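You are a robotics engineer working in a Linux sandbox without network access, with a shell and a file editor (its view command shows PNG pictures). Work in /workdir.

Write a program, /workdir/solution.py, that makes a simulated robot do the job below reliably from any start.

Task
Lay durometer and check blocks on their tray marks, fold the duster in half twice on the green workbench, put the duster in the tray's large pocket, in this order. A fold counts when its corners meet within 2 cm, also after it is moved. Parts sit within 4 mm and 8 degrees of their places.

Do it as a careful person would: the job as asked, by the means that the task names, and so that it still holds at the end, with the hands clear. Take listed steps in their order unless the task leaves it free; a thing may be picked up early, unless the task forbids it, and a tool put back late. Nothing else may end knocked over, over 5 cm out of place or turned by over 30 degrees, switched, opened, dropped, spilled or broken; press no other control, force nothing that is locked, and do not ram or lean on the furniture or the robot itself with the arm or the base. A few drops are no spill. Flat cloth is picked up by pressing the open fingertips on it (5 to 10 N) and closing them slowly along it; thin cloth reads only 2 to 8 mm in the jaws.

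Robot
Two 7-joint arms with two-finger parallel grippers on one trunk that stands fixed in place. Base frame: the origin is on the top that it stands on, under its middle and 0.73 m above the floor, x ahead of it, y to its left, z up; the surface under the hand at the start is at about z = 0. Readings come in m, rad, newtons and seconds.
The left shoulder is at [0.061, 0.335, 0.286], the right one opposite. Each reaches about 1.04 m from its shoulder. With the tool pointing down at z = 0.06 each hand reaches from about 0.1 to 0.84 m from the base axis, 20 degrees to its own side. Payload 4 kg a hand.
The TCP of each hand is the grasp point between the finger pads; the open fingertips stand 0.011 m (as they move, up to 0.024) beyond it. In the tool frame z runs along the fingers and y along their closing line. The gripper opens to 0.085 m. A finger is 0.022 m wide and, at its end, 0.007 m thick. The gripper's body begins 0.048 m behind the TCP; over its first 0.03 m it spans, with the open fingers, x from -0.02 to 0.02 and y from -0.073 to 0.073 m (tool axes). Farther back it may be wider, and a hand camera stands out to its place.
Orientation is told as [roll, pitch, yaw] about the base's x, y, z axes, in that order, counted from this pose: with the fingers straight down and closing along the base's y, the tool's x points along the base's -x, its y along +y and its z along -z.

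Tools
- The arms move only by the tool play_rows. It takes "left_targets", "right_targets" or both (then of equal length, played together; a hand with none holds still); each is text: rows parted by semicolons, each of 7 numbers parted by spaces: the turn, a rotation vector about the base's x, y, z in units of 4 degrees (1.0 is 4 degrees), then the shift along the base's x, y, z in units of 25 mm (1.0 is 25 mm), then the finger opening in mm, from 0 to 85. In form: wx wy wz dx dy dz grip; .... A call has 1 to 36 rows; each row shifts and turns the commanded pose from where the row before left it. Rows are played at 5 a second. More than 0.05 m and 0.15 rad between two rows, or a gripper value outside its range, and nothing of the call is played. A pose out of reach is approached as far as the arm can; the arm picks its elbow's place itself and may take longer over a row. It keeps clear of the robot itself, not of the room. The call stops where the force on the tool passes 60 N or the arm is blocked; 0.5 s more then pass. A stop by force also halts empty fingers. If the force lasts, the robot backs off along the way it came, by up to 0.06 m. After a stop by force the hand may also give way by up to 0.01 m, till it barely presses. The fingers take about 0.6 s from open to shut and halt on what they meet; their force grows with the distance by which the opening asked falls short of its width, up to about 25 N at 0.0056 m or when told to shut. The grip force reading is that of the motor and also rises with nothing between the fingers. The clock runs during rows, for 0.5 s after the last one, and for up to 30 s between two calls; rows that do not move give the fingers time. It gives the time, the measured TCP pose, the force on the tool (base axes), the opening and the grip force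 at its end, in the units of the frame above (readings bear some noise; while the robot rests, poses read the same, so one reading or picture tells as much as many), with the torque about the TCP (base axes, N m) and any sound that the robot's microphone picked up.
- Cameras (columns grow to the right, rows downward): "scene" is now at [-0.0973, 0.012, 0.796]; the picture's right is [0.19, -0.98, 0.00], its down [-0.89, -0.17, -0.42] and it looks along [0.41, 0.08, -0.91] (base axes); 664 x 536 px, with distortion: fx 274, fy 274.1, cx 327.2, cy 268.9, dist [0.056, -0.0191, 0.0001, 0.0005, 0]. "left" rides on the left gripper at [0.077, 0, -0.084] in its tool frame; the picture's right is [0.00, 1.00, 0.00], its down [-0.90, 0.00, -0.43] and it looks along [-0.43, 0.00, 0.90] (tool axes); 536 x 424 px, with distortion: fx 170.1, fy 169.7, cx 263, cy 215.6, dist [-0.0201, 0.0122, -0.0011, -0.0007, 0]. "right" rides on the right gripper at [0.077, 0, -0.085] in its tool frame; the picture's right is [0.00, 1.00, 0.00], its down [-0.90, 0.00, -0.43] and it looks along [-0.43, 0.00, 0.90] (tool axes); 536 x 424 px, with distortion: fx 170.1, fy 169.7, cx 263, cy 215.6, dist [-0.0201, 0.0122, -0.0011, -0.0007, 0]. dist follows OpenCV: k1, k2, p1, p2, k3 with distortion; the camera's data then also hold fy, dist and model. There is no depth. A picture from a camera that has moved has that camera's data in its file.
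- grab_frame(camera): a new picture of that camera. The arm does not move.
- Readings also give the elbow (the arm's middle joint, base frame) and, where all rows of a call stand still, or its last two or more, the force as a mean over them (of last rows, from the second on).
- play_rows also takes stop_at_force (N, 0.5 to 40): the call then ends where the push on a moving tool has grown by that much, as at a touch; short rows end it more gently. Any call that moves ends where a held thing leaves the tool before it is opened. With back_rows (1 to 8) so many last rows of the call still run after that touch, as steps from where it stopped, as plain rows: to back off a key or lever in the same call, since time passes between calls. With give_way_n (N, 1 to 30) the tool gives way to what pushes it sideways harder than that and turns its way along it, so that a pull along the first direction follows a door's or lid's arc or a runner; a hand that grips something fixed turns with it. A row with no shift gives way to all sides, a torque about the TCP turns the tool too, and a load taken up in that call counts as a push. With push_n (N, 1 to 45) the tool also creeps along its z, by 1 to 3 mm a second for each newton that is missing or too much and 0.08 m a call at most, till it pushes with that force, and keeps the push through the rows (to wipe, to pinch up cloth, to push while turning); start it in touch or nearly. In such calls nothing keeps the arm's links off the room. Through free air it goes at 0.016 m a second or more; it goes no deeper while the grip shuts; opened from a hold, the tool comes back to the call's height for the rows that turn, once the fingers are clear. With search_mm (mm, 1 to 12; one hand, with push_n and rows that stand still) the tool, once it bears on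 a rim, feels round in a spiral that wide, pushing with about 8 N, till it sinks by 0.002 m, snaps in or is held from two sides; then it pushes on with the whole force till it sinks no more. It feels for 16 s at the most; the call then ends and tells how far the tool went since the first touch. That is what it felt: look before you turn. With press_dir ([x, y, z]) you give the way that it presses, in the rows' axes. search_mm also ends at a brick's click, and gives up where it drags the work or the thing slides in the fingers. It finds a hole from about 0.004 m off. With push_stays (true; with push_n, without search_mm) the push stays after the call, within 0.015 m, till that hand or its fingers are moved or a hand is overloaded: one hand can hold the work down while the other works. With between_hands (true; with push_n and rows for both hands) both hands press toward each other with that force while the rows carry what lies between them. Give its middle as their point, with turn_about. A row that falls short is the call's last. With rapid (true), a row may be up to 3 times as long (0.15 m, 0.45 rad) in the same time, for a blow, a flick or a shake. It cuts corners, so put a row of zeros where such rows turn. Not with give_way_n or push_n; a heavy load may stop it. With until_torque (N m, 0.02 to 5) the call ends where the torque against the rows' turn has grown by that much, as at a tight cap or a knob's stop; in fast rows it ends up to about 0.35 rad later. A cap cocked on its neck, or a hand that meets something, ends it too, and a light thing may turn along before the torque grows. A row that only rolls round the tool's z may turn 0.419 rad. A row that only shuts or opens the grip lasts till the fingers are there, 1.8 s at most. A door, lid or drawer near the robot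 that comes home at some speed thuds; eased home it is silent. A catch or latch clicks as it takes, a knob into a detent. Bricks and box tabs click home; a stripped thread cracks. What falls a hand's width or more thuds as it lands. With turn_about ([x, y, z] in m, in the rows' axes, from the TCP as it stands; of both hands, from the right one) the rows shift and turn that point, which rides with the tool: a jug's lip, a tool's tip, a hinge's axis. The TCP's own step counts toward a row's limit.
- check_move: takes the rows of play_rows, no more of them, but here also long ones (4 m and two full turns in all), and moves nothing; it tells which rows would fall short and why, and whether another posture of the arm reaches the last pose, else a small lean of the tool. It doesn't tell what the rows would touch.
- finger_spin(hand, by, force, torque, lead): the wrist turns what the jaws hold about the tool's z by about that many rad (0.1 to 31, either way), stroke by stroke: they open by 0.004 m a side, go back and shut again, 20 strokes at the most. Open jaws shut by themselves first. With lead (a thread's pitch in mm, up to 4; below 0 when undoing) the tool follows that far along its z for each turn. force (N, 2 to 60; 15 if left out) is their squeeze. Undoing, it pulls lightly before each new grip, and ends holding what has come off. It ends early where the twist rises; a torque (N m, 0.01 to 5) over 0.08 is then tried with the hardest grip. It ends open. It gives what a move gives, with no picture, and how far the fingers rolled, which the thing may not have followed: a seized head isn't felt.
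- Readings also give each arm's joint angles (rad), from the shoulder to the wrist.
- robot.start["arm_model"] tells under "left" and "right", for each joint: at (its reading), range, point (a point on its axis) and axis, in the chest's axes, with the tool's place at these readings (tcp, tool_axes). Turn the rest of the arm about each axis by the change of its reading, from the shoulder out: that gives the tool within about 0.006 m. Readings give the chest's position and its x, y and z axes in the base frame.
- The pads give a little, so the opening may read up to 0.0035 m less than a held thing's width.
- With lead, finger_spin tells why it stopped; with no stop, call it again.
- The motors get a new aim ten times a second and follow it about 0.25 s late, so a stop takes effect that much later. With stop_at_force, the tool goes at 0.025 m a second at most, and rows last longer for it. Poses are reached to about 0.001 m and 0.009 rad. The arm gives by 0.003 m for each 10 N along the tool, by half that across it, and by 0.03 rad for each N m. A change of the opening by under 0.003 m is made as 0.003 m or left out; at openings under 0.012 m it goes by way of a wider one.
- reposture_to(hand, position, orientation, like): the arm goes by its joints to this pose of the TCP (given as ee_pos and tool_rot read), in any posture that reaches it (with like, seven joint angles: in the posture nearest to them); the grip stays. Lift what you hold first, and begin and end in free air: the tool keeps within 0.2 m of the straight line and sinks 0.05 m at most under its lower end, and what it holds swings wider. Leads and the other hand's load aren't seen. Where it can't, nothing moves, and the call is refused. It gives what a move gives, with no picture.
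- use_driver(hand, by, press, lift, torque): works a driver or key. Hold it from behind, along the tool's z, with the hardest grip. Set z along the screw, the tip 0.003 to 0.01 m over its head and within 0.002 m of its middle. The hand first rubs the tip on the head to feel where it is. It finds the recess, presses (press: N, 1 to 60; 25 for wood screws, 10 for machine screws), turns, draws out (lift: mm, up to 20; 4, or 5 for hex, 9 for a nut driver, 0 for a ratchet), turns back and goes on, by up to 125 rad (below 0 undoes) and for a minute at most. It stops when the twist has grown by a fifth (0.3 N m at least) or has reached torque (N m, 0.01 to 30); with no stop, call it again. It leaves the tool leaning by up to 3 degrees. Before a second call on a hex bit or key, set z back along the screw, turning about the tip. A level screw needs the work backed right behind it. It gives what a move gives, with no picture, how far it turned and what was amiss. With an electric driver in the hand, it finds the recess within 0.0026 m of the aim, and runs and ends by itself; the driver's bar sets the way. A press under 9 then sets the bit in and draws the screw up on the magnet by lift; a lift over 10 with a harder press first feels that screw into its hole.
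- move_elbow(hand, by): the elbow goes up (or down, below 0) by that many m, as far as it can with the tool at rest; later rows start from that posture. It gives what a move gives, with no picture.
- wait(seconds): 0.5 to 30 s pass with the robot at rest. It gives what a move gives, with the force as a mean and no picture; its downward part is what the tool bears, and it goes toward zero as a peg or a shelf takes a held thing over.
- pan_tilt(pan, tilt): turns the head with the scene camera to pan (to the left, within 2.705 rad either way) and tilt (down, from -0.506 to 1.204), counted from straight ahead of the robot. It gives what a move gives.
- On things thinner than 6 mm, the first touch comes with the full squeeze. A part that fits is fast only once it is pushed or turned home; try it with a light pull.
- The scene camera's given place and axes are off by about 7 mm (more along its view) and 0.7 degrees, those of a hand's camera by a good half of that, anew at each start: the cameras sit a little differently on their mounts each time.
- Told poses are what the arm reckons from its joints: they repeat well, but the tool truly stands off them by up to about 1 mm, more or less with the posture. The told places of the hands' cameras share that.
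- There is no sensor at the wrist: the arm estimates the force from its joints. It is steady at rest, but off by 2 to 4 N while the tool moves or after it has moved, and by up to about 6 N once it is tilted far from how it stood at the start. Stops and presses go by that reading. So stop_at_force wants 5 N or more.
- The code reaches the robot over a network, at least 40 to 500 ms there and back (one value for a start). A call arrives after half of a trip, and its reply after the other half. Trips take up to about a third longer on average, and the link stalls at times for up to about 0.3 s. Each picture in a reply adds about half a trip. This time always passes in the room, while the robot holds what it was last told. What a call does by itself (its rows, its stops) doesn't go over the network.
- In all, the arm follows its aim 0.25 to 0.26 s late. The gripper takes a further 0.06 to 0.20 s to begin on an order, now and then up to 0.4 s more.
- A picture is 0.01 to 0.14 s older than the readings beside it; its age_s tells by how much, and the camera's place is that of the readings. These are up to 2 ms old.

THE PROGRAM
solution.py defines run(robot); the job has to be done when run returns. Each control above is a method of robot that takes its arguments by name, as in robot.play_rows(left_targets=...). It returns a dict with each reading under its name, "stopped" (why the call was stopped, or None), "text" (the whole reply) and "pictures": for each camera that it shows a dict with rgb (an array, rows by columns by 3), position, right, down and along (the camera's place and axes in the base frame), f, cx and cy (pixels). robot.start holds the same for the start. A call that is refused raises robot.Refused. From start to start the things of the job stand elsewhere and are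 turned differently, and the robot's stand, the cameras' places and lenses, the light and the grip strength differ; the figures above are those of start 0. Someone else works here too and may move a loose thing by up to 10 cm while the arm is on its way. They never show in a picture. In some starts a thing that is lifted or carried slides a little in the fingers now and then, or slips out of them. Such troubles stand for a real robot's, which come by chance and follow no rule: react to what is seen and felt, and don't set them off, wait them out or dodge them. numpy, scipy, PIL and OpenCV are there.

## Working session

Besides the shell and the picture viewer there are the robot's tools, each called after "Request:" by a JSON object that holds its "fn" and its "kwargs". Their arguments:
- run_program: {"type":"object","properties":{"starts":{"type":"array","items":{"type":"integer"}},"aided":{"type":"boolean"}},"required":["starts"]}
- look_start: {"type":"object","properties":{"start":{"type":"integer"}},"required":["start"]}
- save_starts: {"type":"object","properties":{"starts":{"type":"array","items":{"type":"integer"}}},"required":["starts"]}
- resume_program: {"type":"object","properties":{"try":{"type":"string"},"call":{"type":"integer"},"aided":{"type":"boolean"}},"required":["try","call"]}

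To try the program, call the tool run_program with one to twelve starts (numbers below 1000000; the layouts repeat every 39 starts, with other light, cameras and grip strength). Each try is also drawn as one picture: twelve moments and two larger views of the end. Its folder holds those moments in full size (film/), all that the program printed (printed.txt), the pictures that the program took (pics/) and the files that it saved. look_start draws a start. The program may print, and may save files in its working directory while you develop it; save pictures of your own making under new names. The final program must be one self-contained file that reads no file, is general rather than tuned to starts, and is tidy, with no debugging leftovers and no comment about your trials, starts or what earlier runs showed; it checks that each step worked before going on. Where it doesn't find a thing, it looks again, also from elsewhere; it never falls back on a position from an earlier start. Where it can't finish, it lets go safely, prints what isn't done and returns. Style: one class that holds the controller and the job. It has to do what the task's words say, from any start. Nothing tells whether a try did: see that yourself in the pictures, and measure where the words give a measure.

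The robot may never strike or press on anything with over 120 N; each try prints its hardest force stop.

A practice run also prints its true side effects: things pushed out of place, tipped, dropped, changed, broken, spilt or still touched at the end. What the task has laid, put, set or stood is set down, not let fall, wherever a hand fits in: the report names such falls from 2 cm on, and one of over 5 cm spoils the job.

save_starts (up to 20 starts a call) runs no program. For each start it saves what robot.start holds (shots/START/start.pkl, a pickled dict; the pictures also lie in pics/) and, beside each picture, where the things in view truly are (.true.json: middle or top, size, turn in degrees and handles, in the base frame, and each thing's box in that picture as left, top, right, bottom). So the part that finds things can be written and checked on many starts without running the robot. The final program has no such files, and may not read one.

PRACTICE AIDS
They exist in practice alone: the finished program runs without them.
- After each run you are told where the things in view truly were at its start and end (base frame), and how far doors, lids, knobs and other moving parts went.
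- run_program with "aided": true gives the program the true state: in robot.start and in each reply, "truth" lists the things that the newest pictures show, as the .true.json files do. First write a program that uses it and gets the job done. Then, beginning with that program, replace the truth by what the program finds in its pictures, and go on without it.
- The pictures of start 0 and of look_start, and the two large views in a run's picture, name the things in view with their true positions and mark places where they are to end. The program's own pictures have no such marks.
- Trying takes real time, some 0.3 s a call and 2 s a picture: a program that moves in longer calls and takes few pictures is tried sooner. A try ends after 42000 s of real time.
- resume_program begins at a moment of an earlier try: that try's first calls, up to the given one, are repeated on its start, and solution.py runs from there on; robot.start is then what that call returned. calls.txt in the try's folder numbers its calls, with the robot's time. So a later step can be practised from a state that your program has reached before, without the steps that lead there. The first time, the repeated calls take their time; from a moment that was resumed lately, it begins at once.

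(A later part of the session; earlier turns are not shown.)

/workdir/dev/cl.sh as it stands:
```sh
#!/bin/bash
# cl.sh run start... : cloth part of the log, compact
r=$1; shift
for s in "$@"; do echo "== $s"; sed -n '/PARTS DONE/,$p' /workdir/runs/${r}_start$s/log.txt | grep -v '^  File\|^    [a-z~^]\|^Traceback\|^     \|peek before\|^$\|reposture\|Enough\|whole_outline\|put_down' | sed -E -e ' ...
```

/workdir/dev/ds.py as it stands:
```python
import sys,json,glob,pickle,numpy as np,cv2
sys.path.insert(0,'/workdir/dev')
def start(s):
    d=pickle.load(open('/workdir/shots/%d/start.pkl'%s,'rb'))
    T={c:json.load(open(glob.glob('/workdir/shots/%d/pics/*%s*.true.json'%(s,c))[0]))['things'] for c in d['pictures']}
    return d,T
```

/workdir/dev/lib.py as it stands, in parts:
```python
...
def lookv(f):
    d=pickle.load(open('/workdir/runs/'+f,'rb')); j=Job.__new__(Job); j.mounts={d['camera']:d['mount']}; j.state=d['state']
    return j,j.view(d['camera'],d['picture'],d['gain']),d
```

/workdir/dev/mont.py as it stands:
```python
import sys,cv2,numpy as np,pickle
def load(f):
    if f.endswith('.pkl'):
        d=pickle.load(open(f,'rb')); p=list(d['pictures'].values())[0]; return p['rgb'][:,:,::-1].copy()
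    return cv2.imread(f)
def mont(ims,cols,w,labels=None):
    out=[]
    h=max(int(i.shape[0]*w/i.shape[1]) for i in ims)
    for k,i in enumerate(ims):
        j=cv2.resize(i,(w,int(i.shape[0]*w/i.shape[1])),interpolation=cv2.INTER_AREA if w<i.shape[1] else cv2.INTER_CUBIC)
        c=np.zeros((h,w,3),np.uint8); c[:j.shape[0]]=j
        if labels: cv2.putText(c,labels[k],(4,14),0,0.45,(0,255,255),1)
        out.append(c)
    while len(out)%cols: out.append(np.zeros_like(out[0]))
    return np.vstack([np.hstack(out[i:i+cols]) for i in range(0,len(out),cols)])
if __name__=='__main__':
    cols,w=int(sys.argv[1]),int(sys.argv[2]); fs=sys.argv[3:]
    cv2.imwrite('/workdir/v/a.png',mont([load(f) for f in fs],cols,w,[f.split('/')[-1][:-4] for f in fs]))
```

```bash
cd /workdir; X='examine' W=230 dev/cl.sh 046 57 11 46 54
```

```text
== 57
PARTS DONE 201.7 703.885856628418
203 outline_in_tray [view44] view44 (420 -113 32) (432 -19 13) (375 -6 24) (313 -164 1) top 0.059 gaps 21(-57 13 11) max 59
208 sheet S((332 -72) (200 164) a36 b(36 23 15 32) E0.27) view46 (420 -113 32) (432 -19 13) (375 -6 24) (313 -164 1) top 0.059 gaps 21(-57 13 11) max 59
215 gather   r(315 -161 26) w7.7
224 trail C(392 -58 in-96 a0 b0) 
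233 gather  l(384 -105 26) w2.1 r(360 -379 43) w2.1
241 tauten [0.4300] -> 0.3378 l(419 70 363) w2.1 r(420 -274 364) w2.1
260 gather  l(250 50 43) w2.1 r(418 -126 25) w2.1
260 drape [C(392 -58 in-96 a0 b0)] 
268 tauten [0.2560] -> 0.2463 l(419 39 375) w2.4 r(419 -213 372) w2.1
281 sheet S((335 -72) (320 328) a5 b(3 55 4 2) E0.93) view53 (186 -241 5) (244 32 21) (485 109 1) (513 -224 1) top 0.026 gaps  max 0
  SHORT t 289.9 None []
   wiped l(150 80 85) w18.9 r(369 -149 23) w44.4
  SHORT t 291.0 stopped in row 3 (right hand): the held thing left the tool; the commanded pose is now the measured one []
291 wipe [C(160 77 in-40 a90 b57) [0.334, -0.073]] 
296 sheet S((357 -110) (253 314) a25 b(10 150 26 2) E0.52) view55 (258 -258 1) (328 -136 12) (394 93 1) (541 -202 1) top 0.035 gaps  max 0
296 best_side [E0.52] -> {l:C(389 88 in-98 a84 b4) r:C(535 -200 in164 a90 b12)} 
305 gather  l(387 37 25) w1.8 r(486 -182 25) w2.1
322 sheet S((358 -92) (326 327) a-2 b(6 13 33 4) E0.96) view59 (518 -260 1) (528 70 1) (205 61 18) (231 -201 12) top 0.018 gaps  max 0
   wiped l(184 96 83) w15.7 r(400 -185 23) w40.9
332 wipe [C(201 78 in-47 a90 b13) [0.358, -0.092]] 
   wiped l(402 -2 24) w39.9 r(179 -261 87) w16.1
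343 wipe [C(190 -249 in43 a90 b33) [0.358, -0.092]] 
347 sheet S((344 -93) (326 328) a-2 b(2 2 3 6) E0.98) view60 (502 -262 1) (520 68 1) (187 79 1) (177 -243 15) top 0.017 gaps  max 0
347 spread_out [] -> S((344 -93) (326 328) a-2 b(2 2 3 6) E0.98) 
353 lop l 0.0101 view61
353 lop r 0.0021 view62
359 gather  l(356 54 26) w2.1 r(338 -240 25) w2.1
359 lop l -0.0006 view63
359 lop r 0.0056 view64
375 sheet S((407 -80) (165 328) a1 b(6 8 4 4) E0.49) view65 (488 -241 5) (478 90 2) (488 90 1) (488 -245 5) top 0.013 gaps 21(10 0 -1) 30(0 -4 0) max 10
375 fold_once
381 lop l -0.0011 view66
381 lop r 0.0007 view67
387 gather  l(351 -81 26) w12.3 r(466 -79 28) w6.3
387 lop l 0.0077 view68
387 lop r -0.0043 view69
399 sheet S((412 -28) (166 166) a3 b(2 0 2 7) E0.25) view71 (497 -98 11) (494 -71 1) (498 -96 1) (490 -97 2) top 0.02 gaps 10(-3 27 -10) 20(1 2 -10) 21(4 -25 0) 30(-7 1 -9) 31(-4 -26 1) 32(-8 -1 1) max 28
399 fold_again
404 part [view72 durometer P(466.7 188.5 a0.0 z11)] -> P(469.0 188.1 a88.7 z11) err [ 1.  -1.9] yaw -1.3 z 0.023 tilt 0
404 part [view72 blue P(466.4 340.5 a0.0 z11)] -> P(466.8 340.9 a90.1 z11) err [-0.2  0.9] yaw -0.9 z 0.021 tilt 0
404 find_tray_by_parts [] P(361.2 242.4 a90.8 z0)[[0.36, 0.245, 0.015]]
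418 outline_in_tray [view74] -> E0.26 view74 (422 199 9) (396 158 9) (399 161 10) (397 165 17) top 0.026 gaps 10(-26 -41 0) 20(-23 -38 1) 21(3 3 1) 30(-25 -34 8) 31(1 7 8) 32(-2 4 7) max 48 S((329 246) (176 166) a-3 b(14 4 6 13) E
418 stow  
done 420.3 2130.2300021648407
== 11
PARTS DONE 189.3 680.7828953266144
192 outline_in_tray [view39] view39 (397 71 20) (321 151 1) (262 200 3) (303 -25 1) top 0.063 gaps 21(-59 49 2) max 76
197 sheet S((271 70) (185 185) a-37 b(4 5 42 6) E0.30) view41 (397 71 20) (321 151 1) (262 200 3) (303 -25 1) top 0.063 gaps 21(-59 49 2) max 76
205 gather   r(262 172 26) w1.9
214 trail C(368 -13 in-91 a0 b0) 
223 gather  l(332 -57 25) w1.9 r(360 -380 44) w1.9
231 tauten [0.4300] -> 0.3960 l(419 111 363) w1.9 r(420 -291 363) w1.9
250 gather  l(250 61 44) w1.9 r(408 -115 26) w2.9
  SHORT t 255.4 stopped in row 3 (right hand): the held thing left the tool; the commanded pose is now the measured one []
256 spread  l(250 61 44) w1.9 r(434 -117 80) w51.8
263 gather  l(250 61 44) w1.9 r(404 -116 26) w1.9
263 drape [C(368 -13 in-91 a0 b0)] 
270 tauten [0.2560] -> 0.2503 l(421 99 374) w1.9 r(420 -158 372) w1.9
283 sheet S((282 -83) (189 423) a41 b(3 125 119 4) E0.47) view49 (201 123 24) (204 -148 13) (514 -194 1) (230 -154 23) top 0.024 gaps 31(26 -6 10) max 28
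283 best_side [E0.47] 
291 gather   r(489 -182 27) w4.8
300 trail C(533 11 in-114 a0 b0) 
308 gather  l(475 -29 28) w1.9 r(360 -379 44) w2.6
315 tauten [0.4300] -> 0.4233 l(419 124 360) w1.9 r(421 -305 364) w2.6
333 gather  l(250 60 44) w1.9 r(402 -135 26) w3.8
  SHORT t 338.7 stopped in row 3 (right hand): the held thing left the tool; the commanded pose is now the measured one []
340 spread  l(250 60 44) w1.9 r(426 -132 80) w51.8
346 gather  l(250 60 44) w1.9 r(396 -130 26) w4.8
346 drape [C(533 11 in-114 a0 b0)] 
353 tauten [0.2560] -> 0.2479 l(419 97 375) w1.9 r(419 -157 373) w4.5
368 sheet S((295 -122) (425 159) a-43 b(2 10 100 107) E0.43) view58 (169 49 18) (261 -138 8) (502 -210 1) (239 -175 5) top 0.031 gaps 31(-22 -37 -3) max 43
368 best_side [E0.43] 
377 gather   r(485 -199 27) w9.6
386 trail C(557 5 in-117 a0 b0) 
396 gather  l(496 -38 26) w11.5 r(360 -380 44) w2.6
403 tauten [0.4300] -> 0.4177 l(417 122 362) w3.5 r(422 -302 363) w3.2
423 gather  l(250 61 43) w3.5 r(401 -84 26) w1.9
423 drape [C(557 5 in-117 a0 b0)] 
430 tauten [0.2560] -> 0.2493 l(421 97 374) w3.2 r(418 -158 372) w1.9
443 sheet S((362 -26) (310 318) a3 b(21 7 19 2) E0.90) view66 (229 110 15) (227 -167 20) (539 -174 1) (491 144 1) top 0.02 gaps  max 0
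   wiped l(527 163 82) w16.3 r(316 -118 24) w41.3
452 wipe [C(510 144 in-132 a90 b22) [0.356, -0.024]] 
   wiped l(172 143 85) w16.3 r(401 -114 24) w40.6
462 wipe [C(188 129 in-42 a90 b20) [0.356, -0.024]] 
   wiped l(397 68 24) w40.0 r(191 -205 87) w16.6
472 wipe [C(203 -192 in48 a90 b26) [0.356, -0.024]] 
481 sheet S((296 -73) (312 311) a1 b(7 7 7 1) E0.91) view68 (140 77 2) (141 -238 6) (458 -226 1) (458 96 1) top 0.011 gaps  max 0
   wiped l(109 107 84) w16.0 r(334 -158 24) w41.3
494 wipe [C(127 91 in-44 a90 b21) [0.291, -0.067]] 
498 sheet S((284 -61) (309 323) a1 b(4 1 1 1) E0.93) view69 (113 99 2) (133 -220 6) (459 -216 1) (437 106 1) top 0.011 gaps  max 0
498 spread_out [] -> S((278 -61) (322 323) a1 b(4 2 12 1) E0.93) 
503 lop l 0.0044 view70
503 lop r -0.0247 view71
509 gather  l(279 84 26) w12.5 r(292 -205 25) w2.6
509 lop l -0.0026 view72
509 lop r 0.0046 view73
523 sheet S((423 -24) (168 326) a1 b(6 7 2 4) E0.51) view74 (498 142 6) (504 -189 3) (510 -185 2) (467 145 2) top 0.021 gaps 21(6 4 -1) 30(-31 3 -4) max 31
523 fold_once
530 lop l 0.0025 view75
530 lop r -0.0012 view76
537 gather  l(367 -24 26) w2.9 r(483 -21 26) w12.8
537 lop l 0.0052 view77
537 lop r -0.0017 view78
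544 spread  l(366 -24 75) w57.9 r(481 -22 74) w59.2
545 lop l 0.0018 view79
545 lop r -0.0002 view80
552 gather  l(368 -24 26) w2.9 r(483 -21 26) w12.8
552 lop l 0.0040 view81
552 lop r 0.0003 view82
560 spread  l(366 -20 73) w57.6 r(482 -22 74) w59.2
561 lop l 0.0034 view83
561 lop r -0.0022 view84
567 gather  l(368 -20 26) w3.2 r(483 -19 26) w12.8
567 lop l 0.0015 view85
567 lop r 0.0018 view86
575 spread  l(367 -18 75) w58.9 r(481 -22 75) w59.2
576 lop l 0.0017 view87
576 lop r -0.0002 view88
582 gather  l(368 -17 26) w2.9 r(483 -19 26) w12.8
582 lop l -0.0008 view89
582 lop r -0.0012 view90
590 spread  l(367 -16 74) w57.9 r(480 -22 74) w59.2
590 fold_again  SETBACK it was not pinched along its middle 
<run_path>.Setback: it was not pinched along its middle
During handling of the above exception, another exception occurred:
done 589.8 3681.7576711177826
== 46
PARTS DONE 258.1 841.7303144931793
260 outline_in_tray [view55] view55 (485 -51 27) (494 58 18) (374 154 1) (355 -81 1) top 0.06 gaps  max 0
265 sheet S((376 21) (217 207) a26 b(47 37 1 28) E0.35) view57 (485 -51 27) (494 58 18) (374 154 1) (355 -81 1) top 0.06 gaps  max 0
273 gather   r(338 -98 26) w5.3
282 trail C(398 -30 in-96 a0 b0) 
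290 gather  l(393 -80 26) w2.3 r(360 -380 44) w2.3
298 tauten [0.4300] -> 0.3457 l(418 85 362) w2.3 r(420 -267 363) w2.7
316 gather  l(251 62 43) w2.3 r(416 -110 25) w1.9
316 drape [C(398 -30 in-96 a0 b0)] 
324 tauten [0.2560] -> 0.2466 l(419 96 375) w2.3 r(419 -157 374) w1.9
337 sheet S((361 -22) (328 329) a3 b(2 14 4 5) E0.99) view64 (209 -191 7) (202 111 23) (515 155 1) (532 -175 2) top 0.023 gaps  max 0
   wiped l(172 144 85) w17.5 r(405 -108 23) w41.4
348 wipe [C(188 133 in-42 a90 b14) [0.361, -0.022]] 
353 sheet S((320 5) (304 324) a10 b(3 99 40 7) E0.79) view66 (168 -135 7) (302 25 10) (440 195 1) (491 -132 1) top 0.052 gaps  max 0
353 best_side [E0.79] -> {l:C(438 192 in-128 a90 b12) r:C(490 -129 in143 a98 b1)} 
361 gather  l(410 147 25) w1.5 r(444 -97 25) w1.9
379 sheet S((390 -17) (282 328) a4 b(7 4 11 7) E0.85) view70 (538 -170 1) (520 151 1) (277 121 2) (285 -143 1) top 0.036 gaps  max 0
   wiped l(180 147 85) w15.6 r(416 -106 23) w41.0
388 wipe [C(197 134 in-41 a90 b40) [0.37, -0.018]] 
   wiped l(409 76 24) w39.9 r(209 -210 86) w16.0
398 wipe [C(221 -194 in49 a90 b44) [0.37, -0.018]] 
402 sheet S((366 -19) (266 322) a2 b(4 23 2 12) E0.78) view71 (495 -177 1) (494 144 1) (260 111 2) (240 -153 4) top 0.021 gaps  max 0
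402 best_side [E0.78] -> {l:C(490 144 in-127 a96 b9) r:C(492 -173 in138 a90 b17)} 
411 gather  l(459 101 26) w2.3 r(454 -134 25) w1.9
417 tauten [0.2560] -> 0.2452 l(420 95 373) w2.3 r(420 -156 373) w1.9
431 sheet S((367 -42) (325 325) a-4 b(3 18 24 9) E0.96) view75 (225 -164 30) (228 107 22) (542 110 1) (510 -216 1) top 0.03 gaps  max 0
   wiped l(200 148 84) w16.3 r(408 -136 23) w40.7
440 wipe [C(215 130 in-49 a90 b18) [0.367, -0.042]] 
   wiped l(412 47 24) w40.7 r(180 -204 86) w16.0
450 wipe [C(195 -194 in41 a90 b24) [0.367, -0.042]] 
454 sheet S((353 -43) (324 329) a-2 b(1 6 2 8) E0.98) view76 (178 -200 1) (197 120 1) (528 115 1) (505 -211 1) top 0.009 gaps  max 0
454 spread_out [] -> S((353 -43) (324 329) a-2 b(1 6 2 8) E0.98) 
460 lop l 0.0009 view77
460 lop r 0.0067 view78
467 gather  l(360 105 26) w1.9 r(346 -192 25) w1.9
467 lop l -0.0074 view79
467 lop r -0.0036 view80
480 sheet S((411 -30) (166 332) a1 b(4 4 4 9) E0.50) view81 (488 -198 1) (486 132 1) (488 139 1) (490 -190 1) top 0.01 gaps 21(2 7 0) 30(2 8 0) max 8
480 fold_once
  SHORT t 487.8 None ['left hand out of reach, approached as far as the arm can: row 2 (row 2: the arm would meet the other arm; short by 0.012 m and 0.0 rad)']
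488 lop l -0.0237 view82
488 lop r 0.0007 view83
495 gather  l(355 -44 26) w2.7 r(469 -28 29) w6.5
495 lop l 0.0265 view84
495 lop r -0.0037 view85
503 spread  l(354 -42 74) w59.3 r(467 -30 73) w58.9
504 lop l 0.0180 view86
504 lop r 0.0007 view87
510 gather  l(355 -31 26) w4.9 r(469 -28 26) w5.3
510 lop l -0.0090 view88
510 lop r 0.0021 view89
  SHORT t 512.7 None ['left hand out of reach, approached as far as the arm can: row 7 (row 7: the arm would meet the other arm; short by 0.013 m and 0.0 rad)']
  SHORT t 513.6 None ['left hand out of reach, approached as far as the arm can: row 2 (row 2: the arm would meet the other arm; short by 0.013 m and 0.0 rad)']
  SHORT t 515.7 None ['left hand out of reach, approached as far as the arm can: row 4 (row 4: the arm would meet the other arm; short by 0.022 m and 0.0 rad)']
  SHORT t 516.5 None ['right hand out of reach, approached as far as the arm can: row 1 (row 1: the arm would meet the other arm; short by 0.006 m and 0.0 rad)']
520 sheet S((406 -100) (190 141) a-19 b(32 27 14 1) E0.23) view92 (505 -93 5) (474 -94 4) (479 -92 1) (493 -121 1) top 0.04 gaps 10(-31 -1 -1) 20(-26 1 -4) 21(5 2 -3) 30(-12 -28 -4) 31(19 -27 -3) 32(14 -29 0) max 33
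520 fold_again  SETBACK its corners do not meet 
526 outline_in_tray [view94] view94 (505 -93 5) (474 -94 4) (479 -92 1) (493 -121 1) top 0.04 gaps 10(-31 -1 -1) 20(-26 1 -4) 21(5 2 -3) 30(-12 -28 -4) 31(19 -27 -3) 32(14 -29 0) max 33
530 sheet S((408 -98) (187 143) a-19 b(36 30 16 1) E0.22) view96 (505 -93 5) (474 -94 4) (479 -92 1) (493 -121 1) top 0.04 gaps 10(-31 -1 -1) 20(-26 1 -4) 21(5 2 -3) 30(-12 -28 -4) 31(19 -27 -3) 32(14 -29 0) max 33
538 gather   r(460 -174 27) w5.7
548 trail C(386 -138 in-96 a0 b0) 
552 sheet S((373 -277) (165 235) a-36 b(37 2 22 7) E0.34) view99 (439 -349 1) (423 -225 1) (447 -257 1) (383 -325 1) top 0.027 gaps 21(24 -32 0) 30(-56 24 0) max 60
558 gather   r(388 -160 26) w3.4
568 trail C(320 -69 in-83 a0 b0) 
578 gather  l(320 -119 26) w4.2 r(360 -380 43) w2.3
585 tauten [0.4300] -> 0.3077 l(419 67 362) w2.7 r(420 -247 364) w2.3
604 gather  l(251 61 44) w2.3 r(377 -177 26) w1.9
604 drape [C(320 -69 in-83 a0 b0)] 
611 tauten [0.2560] -> 0.2493 l(420 97 374) w2.3 r(420 -158 372) w1.9
630 sheet S((280 -20) (162 334) a-1 b(8 4 18 1) E0.49) view107 (211 143 21) (198 -171 1) (214 -175 11) (216 91 14) top 0.028 gaps 21(16 -4 10) 30(5 -52 -7) max 52
630 best_side [E0.49] -> {l:C(357 142 in-134 a101 b3) r:C(360 -189 in136 a90 b3)} 
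640 gather  l(318 101 26) w4.2 r(319 -145 26) w8.7
  SHORT t 644.8 stopped in row 3 (right hand): the held thing left the tool; the commanded pose is now the measured one []
646 spread  l(336 119 80) w52.1 r(334 -164 80) w52.4
652 gather  l(314 96 26) w5.3 r(314 -139 26) w5.7
659 tauten [0.2560] -> 0.2400 l(418 93 372) w1.9 r(419 -153 373) w3.0
done 658.8 3673.5054535865784
== 54
PARTS DONE 220.9 771.381865978241
223 outline_in_tray [view37] view37 (411 -173 22) (357 -67 1) (351 -78 40) (309 -235 1) top 0.068 gaps 21(-6 -11 39) max 40
227 sheet S((310 -141) (198 143) a43 b(30 14 30 12) E0.25) view39 (411 -173 22) (357 -67 1) (351 -78 40) (309 -235 1) top 0.068 gaps 21(-6 -11 39) max 40
235 gather   r(401 -118 28) w9.9
244 trail C(392 -213 in-99 a0 b0) 
250 sheet S((330 -324) (159 239) a-6 b(9 46 54 5) E0.28) view43 (390 -442 1) (319 -328 5) (255 -308 1) (414 -244 2) top 0.047 gaps 21(-64 20 -4) max 67
258 gather   r(382 -233 27) w2.9
268 trail C(365 -129 in-91 a0 b0) 
278 gather  l(372 -178 25) w2.1 r(361 -410 44) w3.1
286 tauten [0.4300] -> 0.3064 l(419 6 364) w2.1 r(419 -307 364) w3.1
305 gather  l(251 0 43) w2.1 r(439 -144 25) w1.6
305 drape [C(365 -129 in-91 a0 b0)] 
313 tauten [0.2560] -> 0.2448 l(420 -11 375) w2.1 r(419 -262 373) w1.6
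327 sheet S((363 -141) (329 327) a-2 b(4 38 11 3) E0.97) view50 (197 -290 1) (251 -29 10) (532 19 1) (525 -306 1) top 0.01 gaps  max 0
   wiped l(187 45 82) w16.1 r(405 -234 23) w40.3
337 wipe [C(204 27 in-47 a90 b38) [0.363, -0.141]] 
344 sheet S((387 -147) (273 316) a1 b(16 86 4 4) E0.74) view51 (204 -282 1) (238 -91 5) (503 28 1) (525 -300 1) top 0.029 gaps  max 0
344 best_side [E0.74] -> {l:C(502 22 in-134 a90 b16) r:C(522 -301 in134 a99 b3)} 
354 gather  l(471 -19 25) w1.6 r(485 -258 25) w2.1
361 tauten [0.2560] -> 0.2481 l(420 -9 373) w1.6 r(418 -263 372) w2.1
374 sheet S((362 -133) (330 329) a-0 b(6 8 34 7) E0.98) view55 (524 -291 1) (524 33 1) (197 19 18) (241 -250 9) top 0.018 gaps  max 0
   wiped l(405 -41 23) w40.0 r(190 -312 87) w16.1
385 wipe [C(196 -296 in45 a90 b34) [0.362, -0.133]] 
391 sheet S((354 -139) (319 326) a-1 b(2 19 5 10) E0.95) view56 (506 -295 1) (522 24 1) (195 4 17) (187 -295 16) top 0.017 gaps  max 0
391 best_side [E0.95] -> {l:C(514 21 in-137 a90 b14) r:C(505 -295 in134 a97 b4)} 
402 gather  l(478 -14 25) w2.1 r(467 -253 25) w2.1
408 tauten [0.2560] -> 0.2419 l(419 -12 373) w2.1 r(419 -261 373) w2.1
422 sheet S((354 -145) (325 324) a-4 b(5 45 26 4) E0.95) view60 (213 -249 21) (245 -33 11) (526 6 1) (501 -319 5) top 0.025 gaps  max 0
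   wiped l(186 47 82) w16.1 r(394 -239 23) w40.3
433 wipe [C(202 27 in-49 a90 b45) [0.354, -0.145]] 
   wiped l(400 -56 23) w40.0 r(173 -310 88) w16.1
444 wipe [C(181 -296 in41 a90 b26) [0.354, -0.145]] 
448 sheet S((331 -149) (318 328) a-5 b(1 20 4 6) E0.94) view61 (149 -296 5) (178 9 4) (505 5 1) (473 -319 5) top 0.012 gaps  max 0
448 best_side [E0.94] -> {l:C(502 1 in-141 a90 b6) r:C(471 -322 in128 a95 b4)} 
459 gather  l(461 -31 25) w2.1 r(437 -275 25) w2.1
476 sheet S((359 -126) (328 329) a2 b(5 9 36 1) E0.98) view65 (530 -283 2) (513 45 1) (191 19 13) (240 -250 10) top 0.013 gaps  max 0
   wiped l(400 -34 23) w41.1 r(194 -312 88) w16.1
487 wipe [C(200 -295 in47 a90 b36) [0.359, -0.126]] 
495 sheet S((328 -153) (316 324) a-2 b(2 32 2 7) E0.93) view67 (477 -315 1) (496 8 1) (173 -22 14) (177 -316 23) top 0.023 gaps  max 0
495 best_side [E0.93] -> {l:C(493 6 in-139 a90 b9) r:C(474 -316 in133 a87 b7)} 
505 gather  l(455 -32 25) w2.1 r(439 -273 25) w2.1
524 sheet S((338 -159) (320 325) a-9 b(11 40 1 1) E0.94) view72 (149 -288 7) (239 -36 11) (517 -28 1) (469 -342 9) top 0.014 gaps  max 0
   wiped l(188 45 82) w16.1 r(374 -257 23) w40.3
534 wipe [C(202 26 in-54 a90 b41) [0.338, -0.159]] 
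538 sheet S((332 -155) (325 328) a-8 b(14 2 4 3) E0.98) view73 (149 -285 10) (187 34 5) (508 -22 1) (470 -339 9) top 0.013 gaps  max 0
538 spread_out [] -> S((332 -155) (325 328) a-8 b(14 2 4 3) E0.98) 
544 lop l -0.0142 view74
544 lop r -0.0073 view75
555 gather  l(347 -9 25) w2.1 r(315 -301 26) w2.1
555 lop l -0.0005 view76
555 lop r 0.0030 view77
570 sheet S((415 -148) (164 332) a-3 b(4 3 3 7) E0.51) view78 (484 -314 1) (502 19 1) (503 1 5) (453 -320 9) top 0.016 gaps 21(1 -18 4) 30(-31 -6 8) max 32
570 fold_once
577 lop l 0.0015 view79
577 lop r 0.0066 view80
583 gather  l(359 -144 26) w2.9 r(473 -153 26) w11.2
583 lop l 0.0089 view81
583 lop r -0.0049 view82
592 spread  l(357 -142 73) w57.7 r(471 -154 74) w59.3
593 lop l 0.0044 view83
593 lop r -0.0016 view84
604 gather  l(359 -142 27) w3.1 r(472 -152 26) w11.2
604 lop l 0.0034 view85
604 lop r -0.0012 view86
612 spread  l(357 -138 74) w59.3 r(471 -154 74) w58.8
613 lop l 0.0010 view87
613 lop r 0.0003 view88
619 gather  l(358 -139 26) w2.3 r(472 -151 26) w11.2
619 lop l -0.0051 view89
619 lop r 0.0015 view90
done 621.4 3372.3923840522766
```

```bash
cd /workdir/dev; cat lz.py lv.py lib.py ed.py; cat x4.py | head -120
```

```text
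# zoomed top views of the cloth: lz.py cols px RUN_start/NNN ...
from lib import *
cols,w=int(sys.argv[1]),int(sys.argv[2]); ims=[];lab=[]
for f in sys.argv[3:]:
    r,s,n=f.split('/')[:3]; j,v,d=lookv('%s_start%s/look_%03d.pkl'%(r,s,int(n)))
    du=[t for t in d.get('truth',[]) if t['name']=='duster']
    C=np.array(du[0]['own_corners']) if du else None
    P=plan_view(v,v.place[:2],.4,0.001,.004); m=opened(P,coloured(P,'orange'),.004); ps=patches(P,m,.002)
    pts=P.grid[ps[0]] if ps else v.place[None,:2]
    c=(pts.min(0)+pts.max(0))/2; half=max(.11,np.ptp(pts,axis=0).max()/2+.025)
    if len(f.split('/'))>3: c=C[int(f.split('/')[3]),:2]; half=.07
    step=2*half/w; P=plan_view(v,c,half,0.001,step); im=bgr(P.rgb**1.3*1.35)[::-1,::-1].copy()
    if du:
        for k,q in enumerate(C):
            q=along_ray(v,q[:2],q[2],0.001); u=((c+half-q)/step).round().astype(int); cv2.circle(im,(u[1],u[0]),3,(255,0,0),1); cv2.putText(im,'%d:%d'%(k,C[k,2]*1000),(u[1]+5,u[0]-4),0,.4,(255,0,0),1)
    ims.append(im[:w,:w]); lab.append(f)
cv2.imwrite('/workdir/v/a.png',mont(ims,cols,w,lab))
from lib import *
cols,w=int(sys.argv[1]),int(sys.argv[2]); ims=[];lab=[]
for f in sys.argv[3:]:
    j,v,d=lookv(f); im=d['picture']['rgb'][:,:,::-1].copy()
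    for du in [t for t in d.get('truth',[]) if t['name']=='duster']:
        for k,q in enumerate(project(v,np.array(du['own_corners']))): cv2.circle(im,tuple(np.round(q).astype(int)),3,(255,0,0),1)
    ims.append(im[:380,90:610] if im.shape[1]>600 else im[:350]); lab.append(f.replace('start','').replace('look_','')[:-4])
cv2.imwrite('/workdir/v/a.png',mont(ims,cols,w,lab))
import sys,glob,json,os,pickle
import numpy as np,cv2
np.set_printoptions(precision=4,suppress=True,linewidth=200)
src=''.join(open(f).read() for f in sorted(glob.glob('/workdir/src/[a-y]_*.py')))
exec(compile(src,'sol','exec'),globals())
sys.path.insert(0,'/workdir/dev')
from ds import start
from mont import mont
class Fake:
    def __init__(s,d): s.start=d
def job(s):
    d,T=start(s); return Job(Fake(d)),d,T
def loadpic(f):
    p=json.load(open(f[:-4]+'.json')); p['rgb']=cv2.imread(f)[:,:,::-1]; return p
def bgr(x): return (np.clip(x,0,1)[:,:,::-1]*255).astype(np.uint8)
def lookv(f):
    d=pickle.load(open('/workdir/runs/'+f,'rb')); j=Job.__new__(Job); j.mounts={d['camera']:d['mount']}; j.state=d['state']
    return j,j.view(d['camera'],d['picture'],d['gain']),d
def sub(f, old, new, count=1):
    f='/workdir/'+f; s=open(f).read(); assert s.count(old)>=1, (f, old)
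    assert count!=1 or s.count(old)==1, ('multi', f, old)
    open(f,'w').write(s.replace(old,new))
A,C,D,P,F,G,H,I='src/a_head.py','src/c_motion.py','src/d_vision.py','src/e_parts.py','src/f_cloth.py','src/g_unfold.py','src/h_fold.py','src/i_job.py'
def pinch(j, spots, w, press=0.0015, n=7, drift=None):
    """spots: hand -> (middle, yaw); drift: hand -> vector that the middle moves while closing"""
    def P(h, ww, dz):
        p, y = spots[h]; d = (drift or {}).get(h, 0) * (1 - ww / w)
        return way(at(p + d, tip_depth(ww) + dz), y, ww, LEVEL)
    j.move({h: [P(h, w, 0.05), P(h, w, 0.008), P(h, w, -0.001)] for h in spots}, step=[0.045, 0.03, 0.005], hold=1)
    dz = {h: j.position(h)[2] - tip_depth(1000 * j.width(h)) for h in spots}
    j.move({h: [P(h, ww, dz[h] - 0.001 - press) for ww in np.linspace(w, 14, n + 1)] + [P(h, 0, dz[h] - 0.001)] for h in spots}, pressing=True, hold=1)
    for h in spots: show(j, 'shut dz %.1f' % (dz[h] * 1000), h)
def sweep(j, ends, d, pts, **kw):
    return j.move({h: [way(at(ends[h] + np.array(d) * s, z + 0.024)) for s, z in pts] for h in ends}, **kw)
def letgo(j, hs, w=22, up=0.1):
    q = {h: j.position(h) for h in hs}
    j.move({h: [way(grip=w), way(q[h] + 0.003 * UP), way(q[h] + 0.015 * UP), way(q[h] + up * UP)] for h in hs}, step=0.03)
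def gaps(C, pairs=((1, 0), (2, 0), (3, 0))): return ' '.join(mm(C[a] - C[b]) for a, b in pairs)
def worst(C): return 'max %d' % (1000 * max(np.linalg.norm(a - b) for a in C for b in C))
F1P = [(1, 2), (0, 3)]
def strip(j):
    C = snap(j, 'left', 'f1'); log(truth(j, 'duster')[0]['top_z'])
    m = C[:, :2].mean(0); v = unit((C[1] + C[2] - C[0] - C[3])[:2]); return C, m, v, normal(v)
def e1(j):
    C, m, v, n = strip(j); m = (C[2, :2] + C[3, :2]) / 2
    o = m + n * 0.170; yl = j.yaw_for('left', o, heading(n) + PI / 2); N = m + n * 0.014; yr = j.yaw_for('right', N, heading(n), 2 * PI)
    j.travel({'left': way(at(o - n * 0.02, 0.1), yl, 40), 'right': way(at(N - n * 0.06 - v * 0.05, 0.12), yr, 59)})
    pinch(j, {'left': (o - n * 0.02, yl)}, 40, drift={'left': -n * 0.016}, n=4)
    C = snap(j, 'left', 'O'); print('O', gaps(C, F1P), j.width('left'))
    pinch(j, {'right': (N, yr)}, 59)
    C = snap(j, 'right', 'N'); print('N', gaps(C, F1P), j.width('right'))
    ends = {h: j.position(h)[:2] for h in HANDS}; ends['left'] += n * 0.008
    sweep(j, ends, (0, -1), [(0, 0.05), (0.04, 0.12), (0.11, 0.18)], step=0.03, hold=2)
    C = snap(j, 'left', 'hang2'); print('hang', gaps(C), j.width('left'), j.width('right'))
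    sweep(j, ends, (0, -1), [(0.11, 0.15), (0.07, 0.12), (-0.07, 0.025), (-0.09, 0.012)], step=0.025)
    letgo(j, list(ends), 30, 0.1)
    C = snap(j, 'left', 'f2'); print('f2', gaps(C), worst(C))
def e3(j, near, back):
    C, m, v, n = strip(j); c = C[2, :2] - v * back
    ends = {'left': c + n * near, 'right': c + n * 0.016}; yaws = {'left': heading(n) - PI, 'right': heading(n)}
    spots = {h: (ends[h], j.yaw_for(h, ends[h], yaws[h], 2 * PI)) for h in ends}
    j.travel({h: way(at(ends[h] + v * (0.05 if h == 'left' else -0.1), 0.12), spots[h][1], 59) for h in ends})
    pinch(j, spots, 59)
    C = snap(j, 'right', 'pinch'); print('pinch', gaps(C, F1P), j.width('left'), j.width('right'))
    half = (near - 0.016) / 2 + 0.001; mid = (ends['left'] + ends['right']) / 2
    def both(mid, a, z): return {h: way(at(mid + s * half * towards(a), z), spots[h][1] + a, None, LEVEL) for h, s in (('left', -1), ('right', 1))}
    st = [both(mid - v * 0.02, 0, 0.08), both(mid - v * 0.1, 0, 0.25), both(mid - v * 0.12, 0, 0.33)] + [both(np.array([0.42 + 0.025 * k, 0.0]), -PI / 8 * k, 0.36) for k in range(1, 5)]
    j.move({h: [s[h] for s in st] for h in HANDS}, step=0.035, hold=3)
    C = snap(j, 'scene', 'hang'); print('hang', gaps(C, F1P), j.width('left'), j.width('right'))
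    ends = {h: j.position(h)[:2] - [0.08, 0] for h in HANDS}; L = 0.28
    sweep(j, ends, (-1, 0), [(-0.05, L + 0.012), (0.01, L - 0.01), (0.19, L - 0.18)], step=0.035)
    C = snap(j, 'right', 'half'); snap(j, 'left', 'half'); print('half', gaps(C, F1P))
    goal = C[[0, 3], :2].mean(0) + [-0.034, 0.016]
    ends = {'right': goal, 'left': goal + [0, 2 * half]}
    sweep(j, ends, (-1, 0), [(0.15, 0.12), (0.11, 0.115), (0.02, 0.028), (0, 0.016)], step=0.03)
    C = snap(j, 'right', 'over'); print('over', gaps(C))
    letgo(j, list(ends), 40, 0.1)
    C = snap(j, 'right', 'f2'); print('f2', gaps(C), worst(C))
def e5(j, w=40):
    C = snap(j, 'left', 'f2'); print('f2', gaps(C), worst(C)); log(truth(j, 'duster'))
    p = np.array(SPINE); v = np.array([0, -1.0]); y = j.yaw_for('left', p, PI, 2 * PI)
    j.travel({**j.parking('right'), 'left': way(at(p + v * w / 2000, 0.1), y, w)}); snap(j, 'left', 'before')
    pinch(j, {'left': (p + v * w / 2000, y)}, w, drift={'left': v * 0.4 * w / 1000}, n=4)
    C = snap(j, 'left', 'pinch'); print('pinch', gaps(C), j.width('left'))
    q = j.position('left'); T = np.array([0.367, 0.345 + 0.05])
    j.move({'left': [way(q + [0, 0.03, 0.04]), way(at(T + [0, -0.17], 0.095)), way(at(T + [0, -0.05], 0.08)), way(at(T, 0.042))]}, step=0.025)
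    C = snap(j, 'left', 'in'); print('in', gaps(C), j.width('left'))
    letgo(j, ['left'], 30, 0.12)
    C = snap(j, 'left', 'end'); print('end', gaps(C), worst(C))
def iron(j):
    C, m, v, n = strip(j); m = (C[2, :2] + C[3, :2]) / 2 + n * 0.150; y = j.yaw_for('left', m, heading(-n), 2 * PI); yr = j.yaw_for('right', m, heading(-n), 2 * PI)
    def P(a, z): return {'left': way(at(m + v * a, tip_depth(66) + z), y, 66, LEVEL), 'right': way(at(m + v * (a - 0.175), tip_depth(66) + z), yr, 66, LEVEL)}
    j.travel(P(0.115, 0.06))
    st = [P(a, z) for a in (0.115, 0.088, 0.06) for z in (0.035, 0.01, -0.001, -0.001, 0.035)]
    j.move({h: [s[h] for s in st] for h in HANDS}, step=0.02)
    j.move({h: way(j.position(h) + 0.08 * UP) for h in HANDS})
    C = snap(j, 'left', 'iron'); t = truth(j, 'duster')[0]; print('iron', gaps(C, F1P), t['top_z'], [mm(c) for c in t['corners']])
def e2(j, near, far, order):
    C, m, v, n = strip(j); m = (C[2, :2] + C[3, :2]) / 2
    ends = {'left': m + n * near, 'right': m + n * far}; yaws = {'left': heading(n) - PI, 'right': heading(n)}
    spots = {h: (ends[h], j.yaw_for(h, ends[h], yaws[h], 2 * PI)) for h in ends}
    j.travel({h: way(at(ends[h] + v * (0.1 if h == 'left' else -0.1), 0.12), spots[h][1], 59) for h in ends})
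    for hs in order:
        pinch(j, {h: spots[h] for h in hs}, 59); C = snap(j, hs[0], 'pinch2'); print('pinch', gaps(C, F1P))
    ends['left'] = ends['left'] + n * 0.002
    sweep(j, ends, (0, -1), [(0, 0.05), (0.04, 0.12), (0.11, 0.17)], step=0.03, hold=2)
    C = snap(j, 'left', 'hang2'); print('hang', gaps(C), j.width('left'), j.width('right'))
    sweep(j, ends, (0, -1), [(0.11, 0.15), (0.07, 0.12), (-0.07, 0.025), (-0.09, 0.01)], step=0.025)
    letgo(j, list(ends), 30, 0.1)
    C = snap(j, 'left', 'f2'); print('f2', gaps(C), worst(C))
def touch(j, spots, w):
    def P(h, dz): return way(at(spots[h][0], tip_depth(w) + dz), spots[h][1], w, LEVEL)
    j.move({h: [P(h, 0.05), P(h, 0.008), P(h, -0.001)] for h in spots}, step=[0.045, 0.03, 0.005], hold=1)
    return {h: j.position(h)[2] - tip_depth(1000 * j.width(h)) for h in spots}
def gather(j, spots, dz, w, press=0.0015, n=7):
    def P(h, ww, d): return way(at(spots[h][0], tip_depth(ww) + dz[h] - 0.001 - d), spots[h][1], ww, LEVEL)
    j.move({h: [P(h, ww, press) for ww in np.linspace(w, 14, n + 1)] + [P(h, 0, 0)] for h in spots}, pressing=True, hold=1)
    for h in spots: show(j, 'shut dz %.1f' % (dz[h] * 1000), h)
def e6(j, near, far, side, w=59):
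    C, m, v, n = strip(j); m = (C[2, :2] + C[3, :2]) / 2 + v * side
    ends = {'left': m + n * near, 'right': m + n * far}; yaws = {'left': heading(n) - PI, 'right': heading(n)}
    spots = {h: (ends[h], j.yaw_for(h, ends[h], yaws[h], 2 * PI)) for h in ends}
    j.travel({h: way(at(ends[h] + v * (0.1 if h == 'left' else -0.1), 0.12), spots[h][1], w) for h in ends})
    dz = touch(j, spots, w)
    for h in ('right', 'left'):
        gather(j, {h: spots[h]}, dz, w); C = snap(j, h, 'pinch2'); print('pinch', gaps(C, F1P), j.width(h))
    ends['left'] = ends['left'] + n * 0.002
    sweep(j, ends, (0, -1), [(0, 0.05), (0.04, 0.12), (0.11, 0.17)], step=0.03, hold=2)
    C = snap(j, 'left', 'hang2'); print('hang', gaps(C), j.width('left'), j.width('right'))
    sweep(j, ends, (0, -1), [(0.11, 0.15), (0.07, 0.12), (-0.07, 0.025), (-0.09, 0.01)], step=0.025)
    letgo(j, list(ends), 30, 0.1)
    C = snap(j, 'left', 'f2'); print('f2', gaps(C), worst(C))
def tips(p, z, yaw, tilt, grip=None, w=0): return way(at(p, z) - attitude(0, tilt)[:, 2] * tip_depth(w), yaw, grip, tilt)
def stamp(j, spec):
    """spec: hand -> (tip, inward)"""
    ys = {h: j.yaw_for(h, spec[h][0], heading(spec[h][1]) - PI / 2) for h in spec}
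    def P(h, s, z): return tips(spec[h][0] + spec[h][1] * s, z, ys[h], LEVEL, 0)
    j.travel({h: P(h, 0.004, 0.06) for h in spec})
    j.move({h: [P(h, s, z) for s, z in ((0.004, 0.02), (0.018, 0.003), (0.02, -0.001), (0.02, -0.001), (0.008, -0.001), (0.008, 0.02), (0.008, 0.1))] for h in spec}, step=[0.03, 0.005, 0.005, 0.005, 0.005, 0.02, 0.04])
def lay(j, ends, d, lean, zend, L=0.17):
    d = np.array(d, float); q = {h: j.pose(h) for h in ends}
    def P(h, s, z, a): return tips(ends[h] + d * s, z, None, normal(d) * a)
    j.move({h: [way(q[h][:3] + 0.05 * UP), way(at((q[h][:2] + ends[h] - 0.2 * d) / 2, 0.15)), P(h, -0.2, L, 0)] for h in ends}, step=0.03, hold=2)
```

```bash
cd /workdir/dev; cat > lp.py <<'E'
# zoom of the pleat between the fingers: lp.py cols RUN/S/N ...
from lib import *
cols=int(sys.argv[1]); ims=[];lab=[]
for f in sys.argv[2:]:
    r,s,n=f.split('/')[:3]; j,v,d=lookv('%s_start%s/look_%03d.pkl'%(r,s,int(n)))
    im=d['picture']['rgb'][:,:,::-1][170:330,173:353]
    im=cv2.resize(im,None,fx=2.4,fy=2.4,interpolation=cv2.INTER_CUBIC)
    ims.append(im); lab.append(f+' w%.1f'%(1000*d['state'][d['camera']+'_width']))
cv2.imwrite('/workdir/v/a.png',mont(ims,cols,432,lab))
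E
python3 lp.py 4 046/36/74 046/39/67 046/39/71 046/48/89 046/56/64 046/56/72 046/57/69 046/11/78 046/46/85 046/54/82 046/39/70 046/57/68
```

```text
(no output)
```

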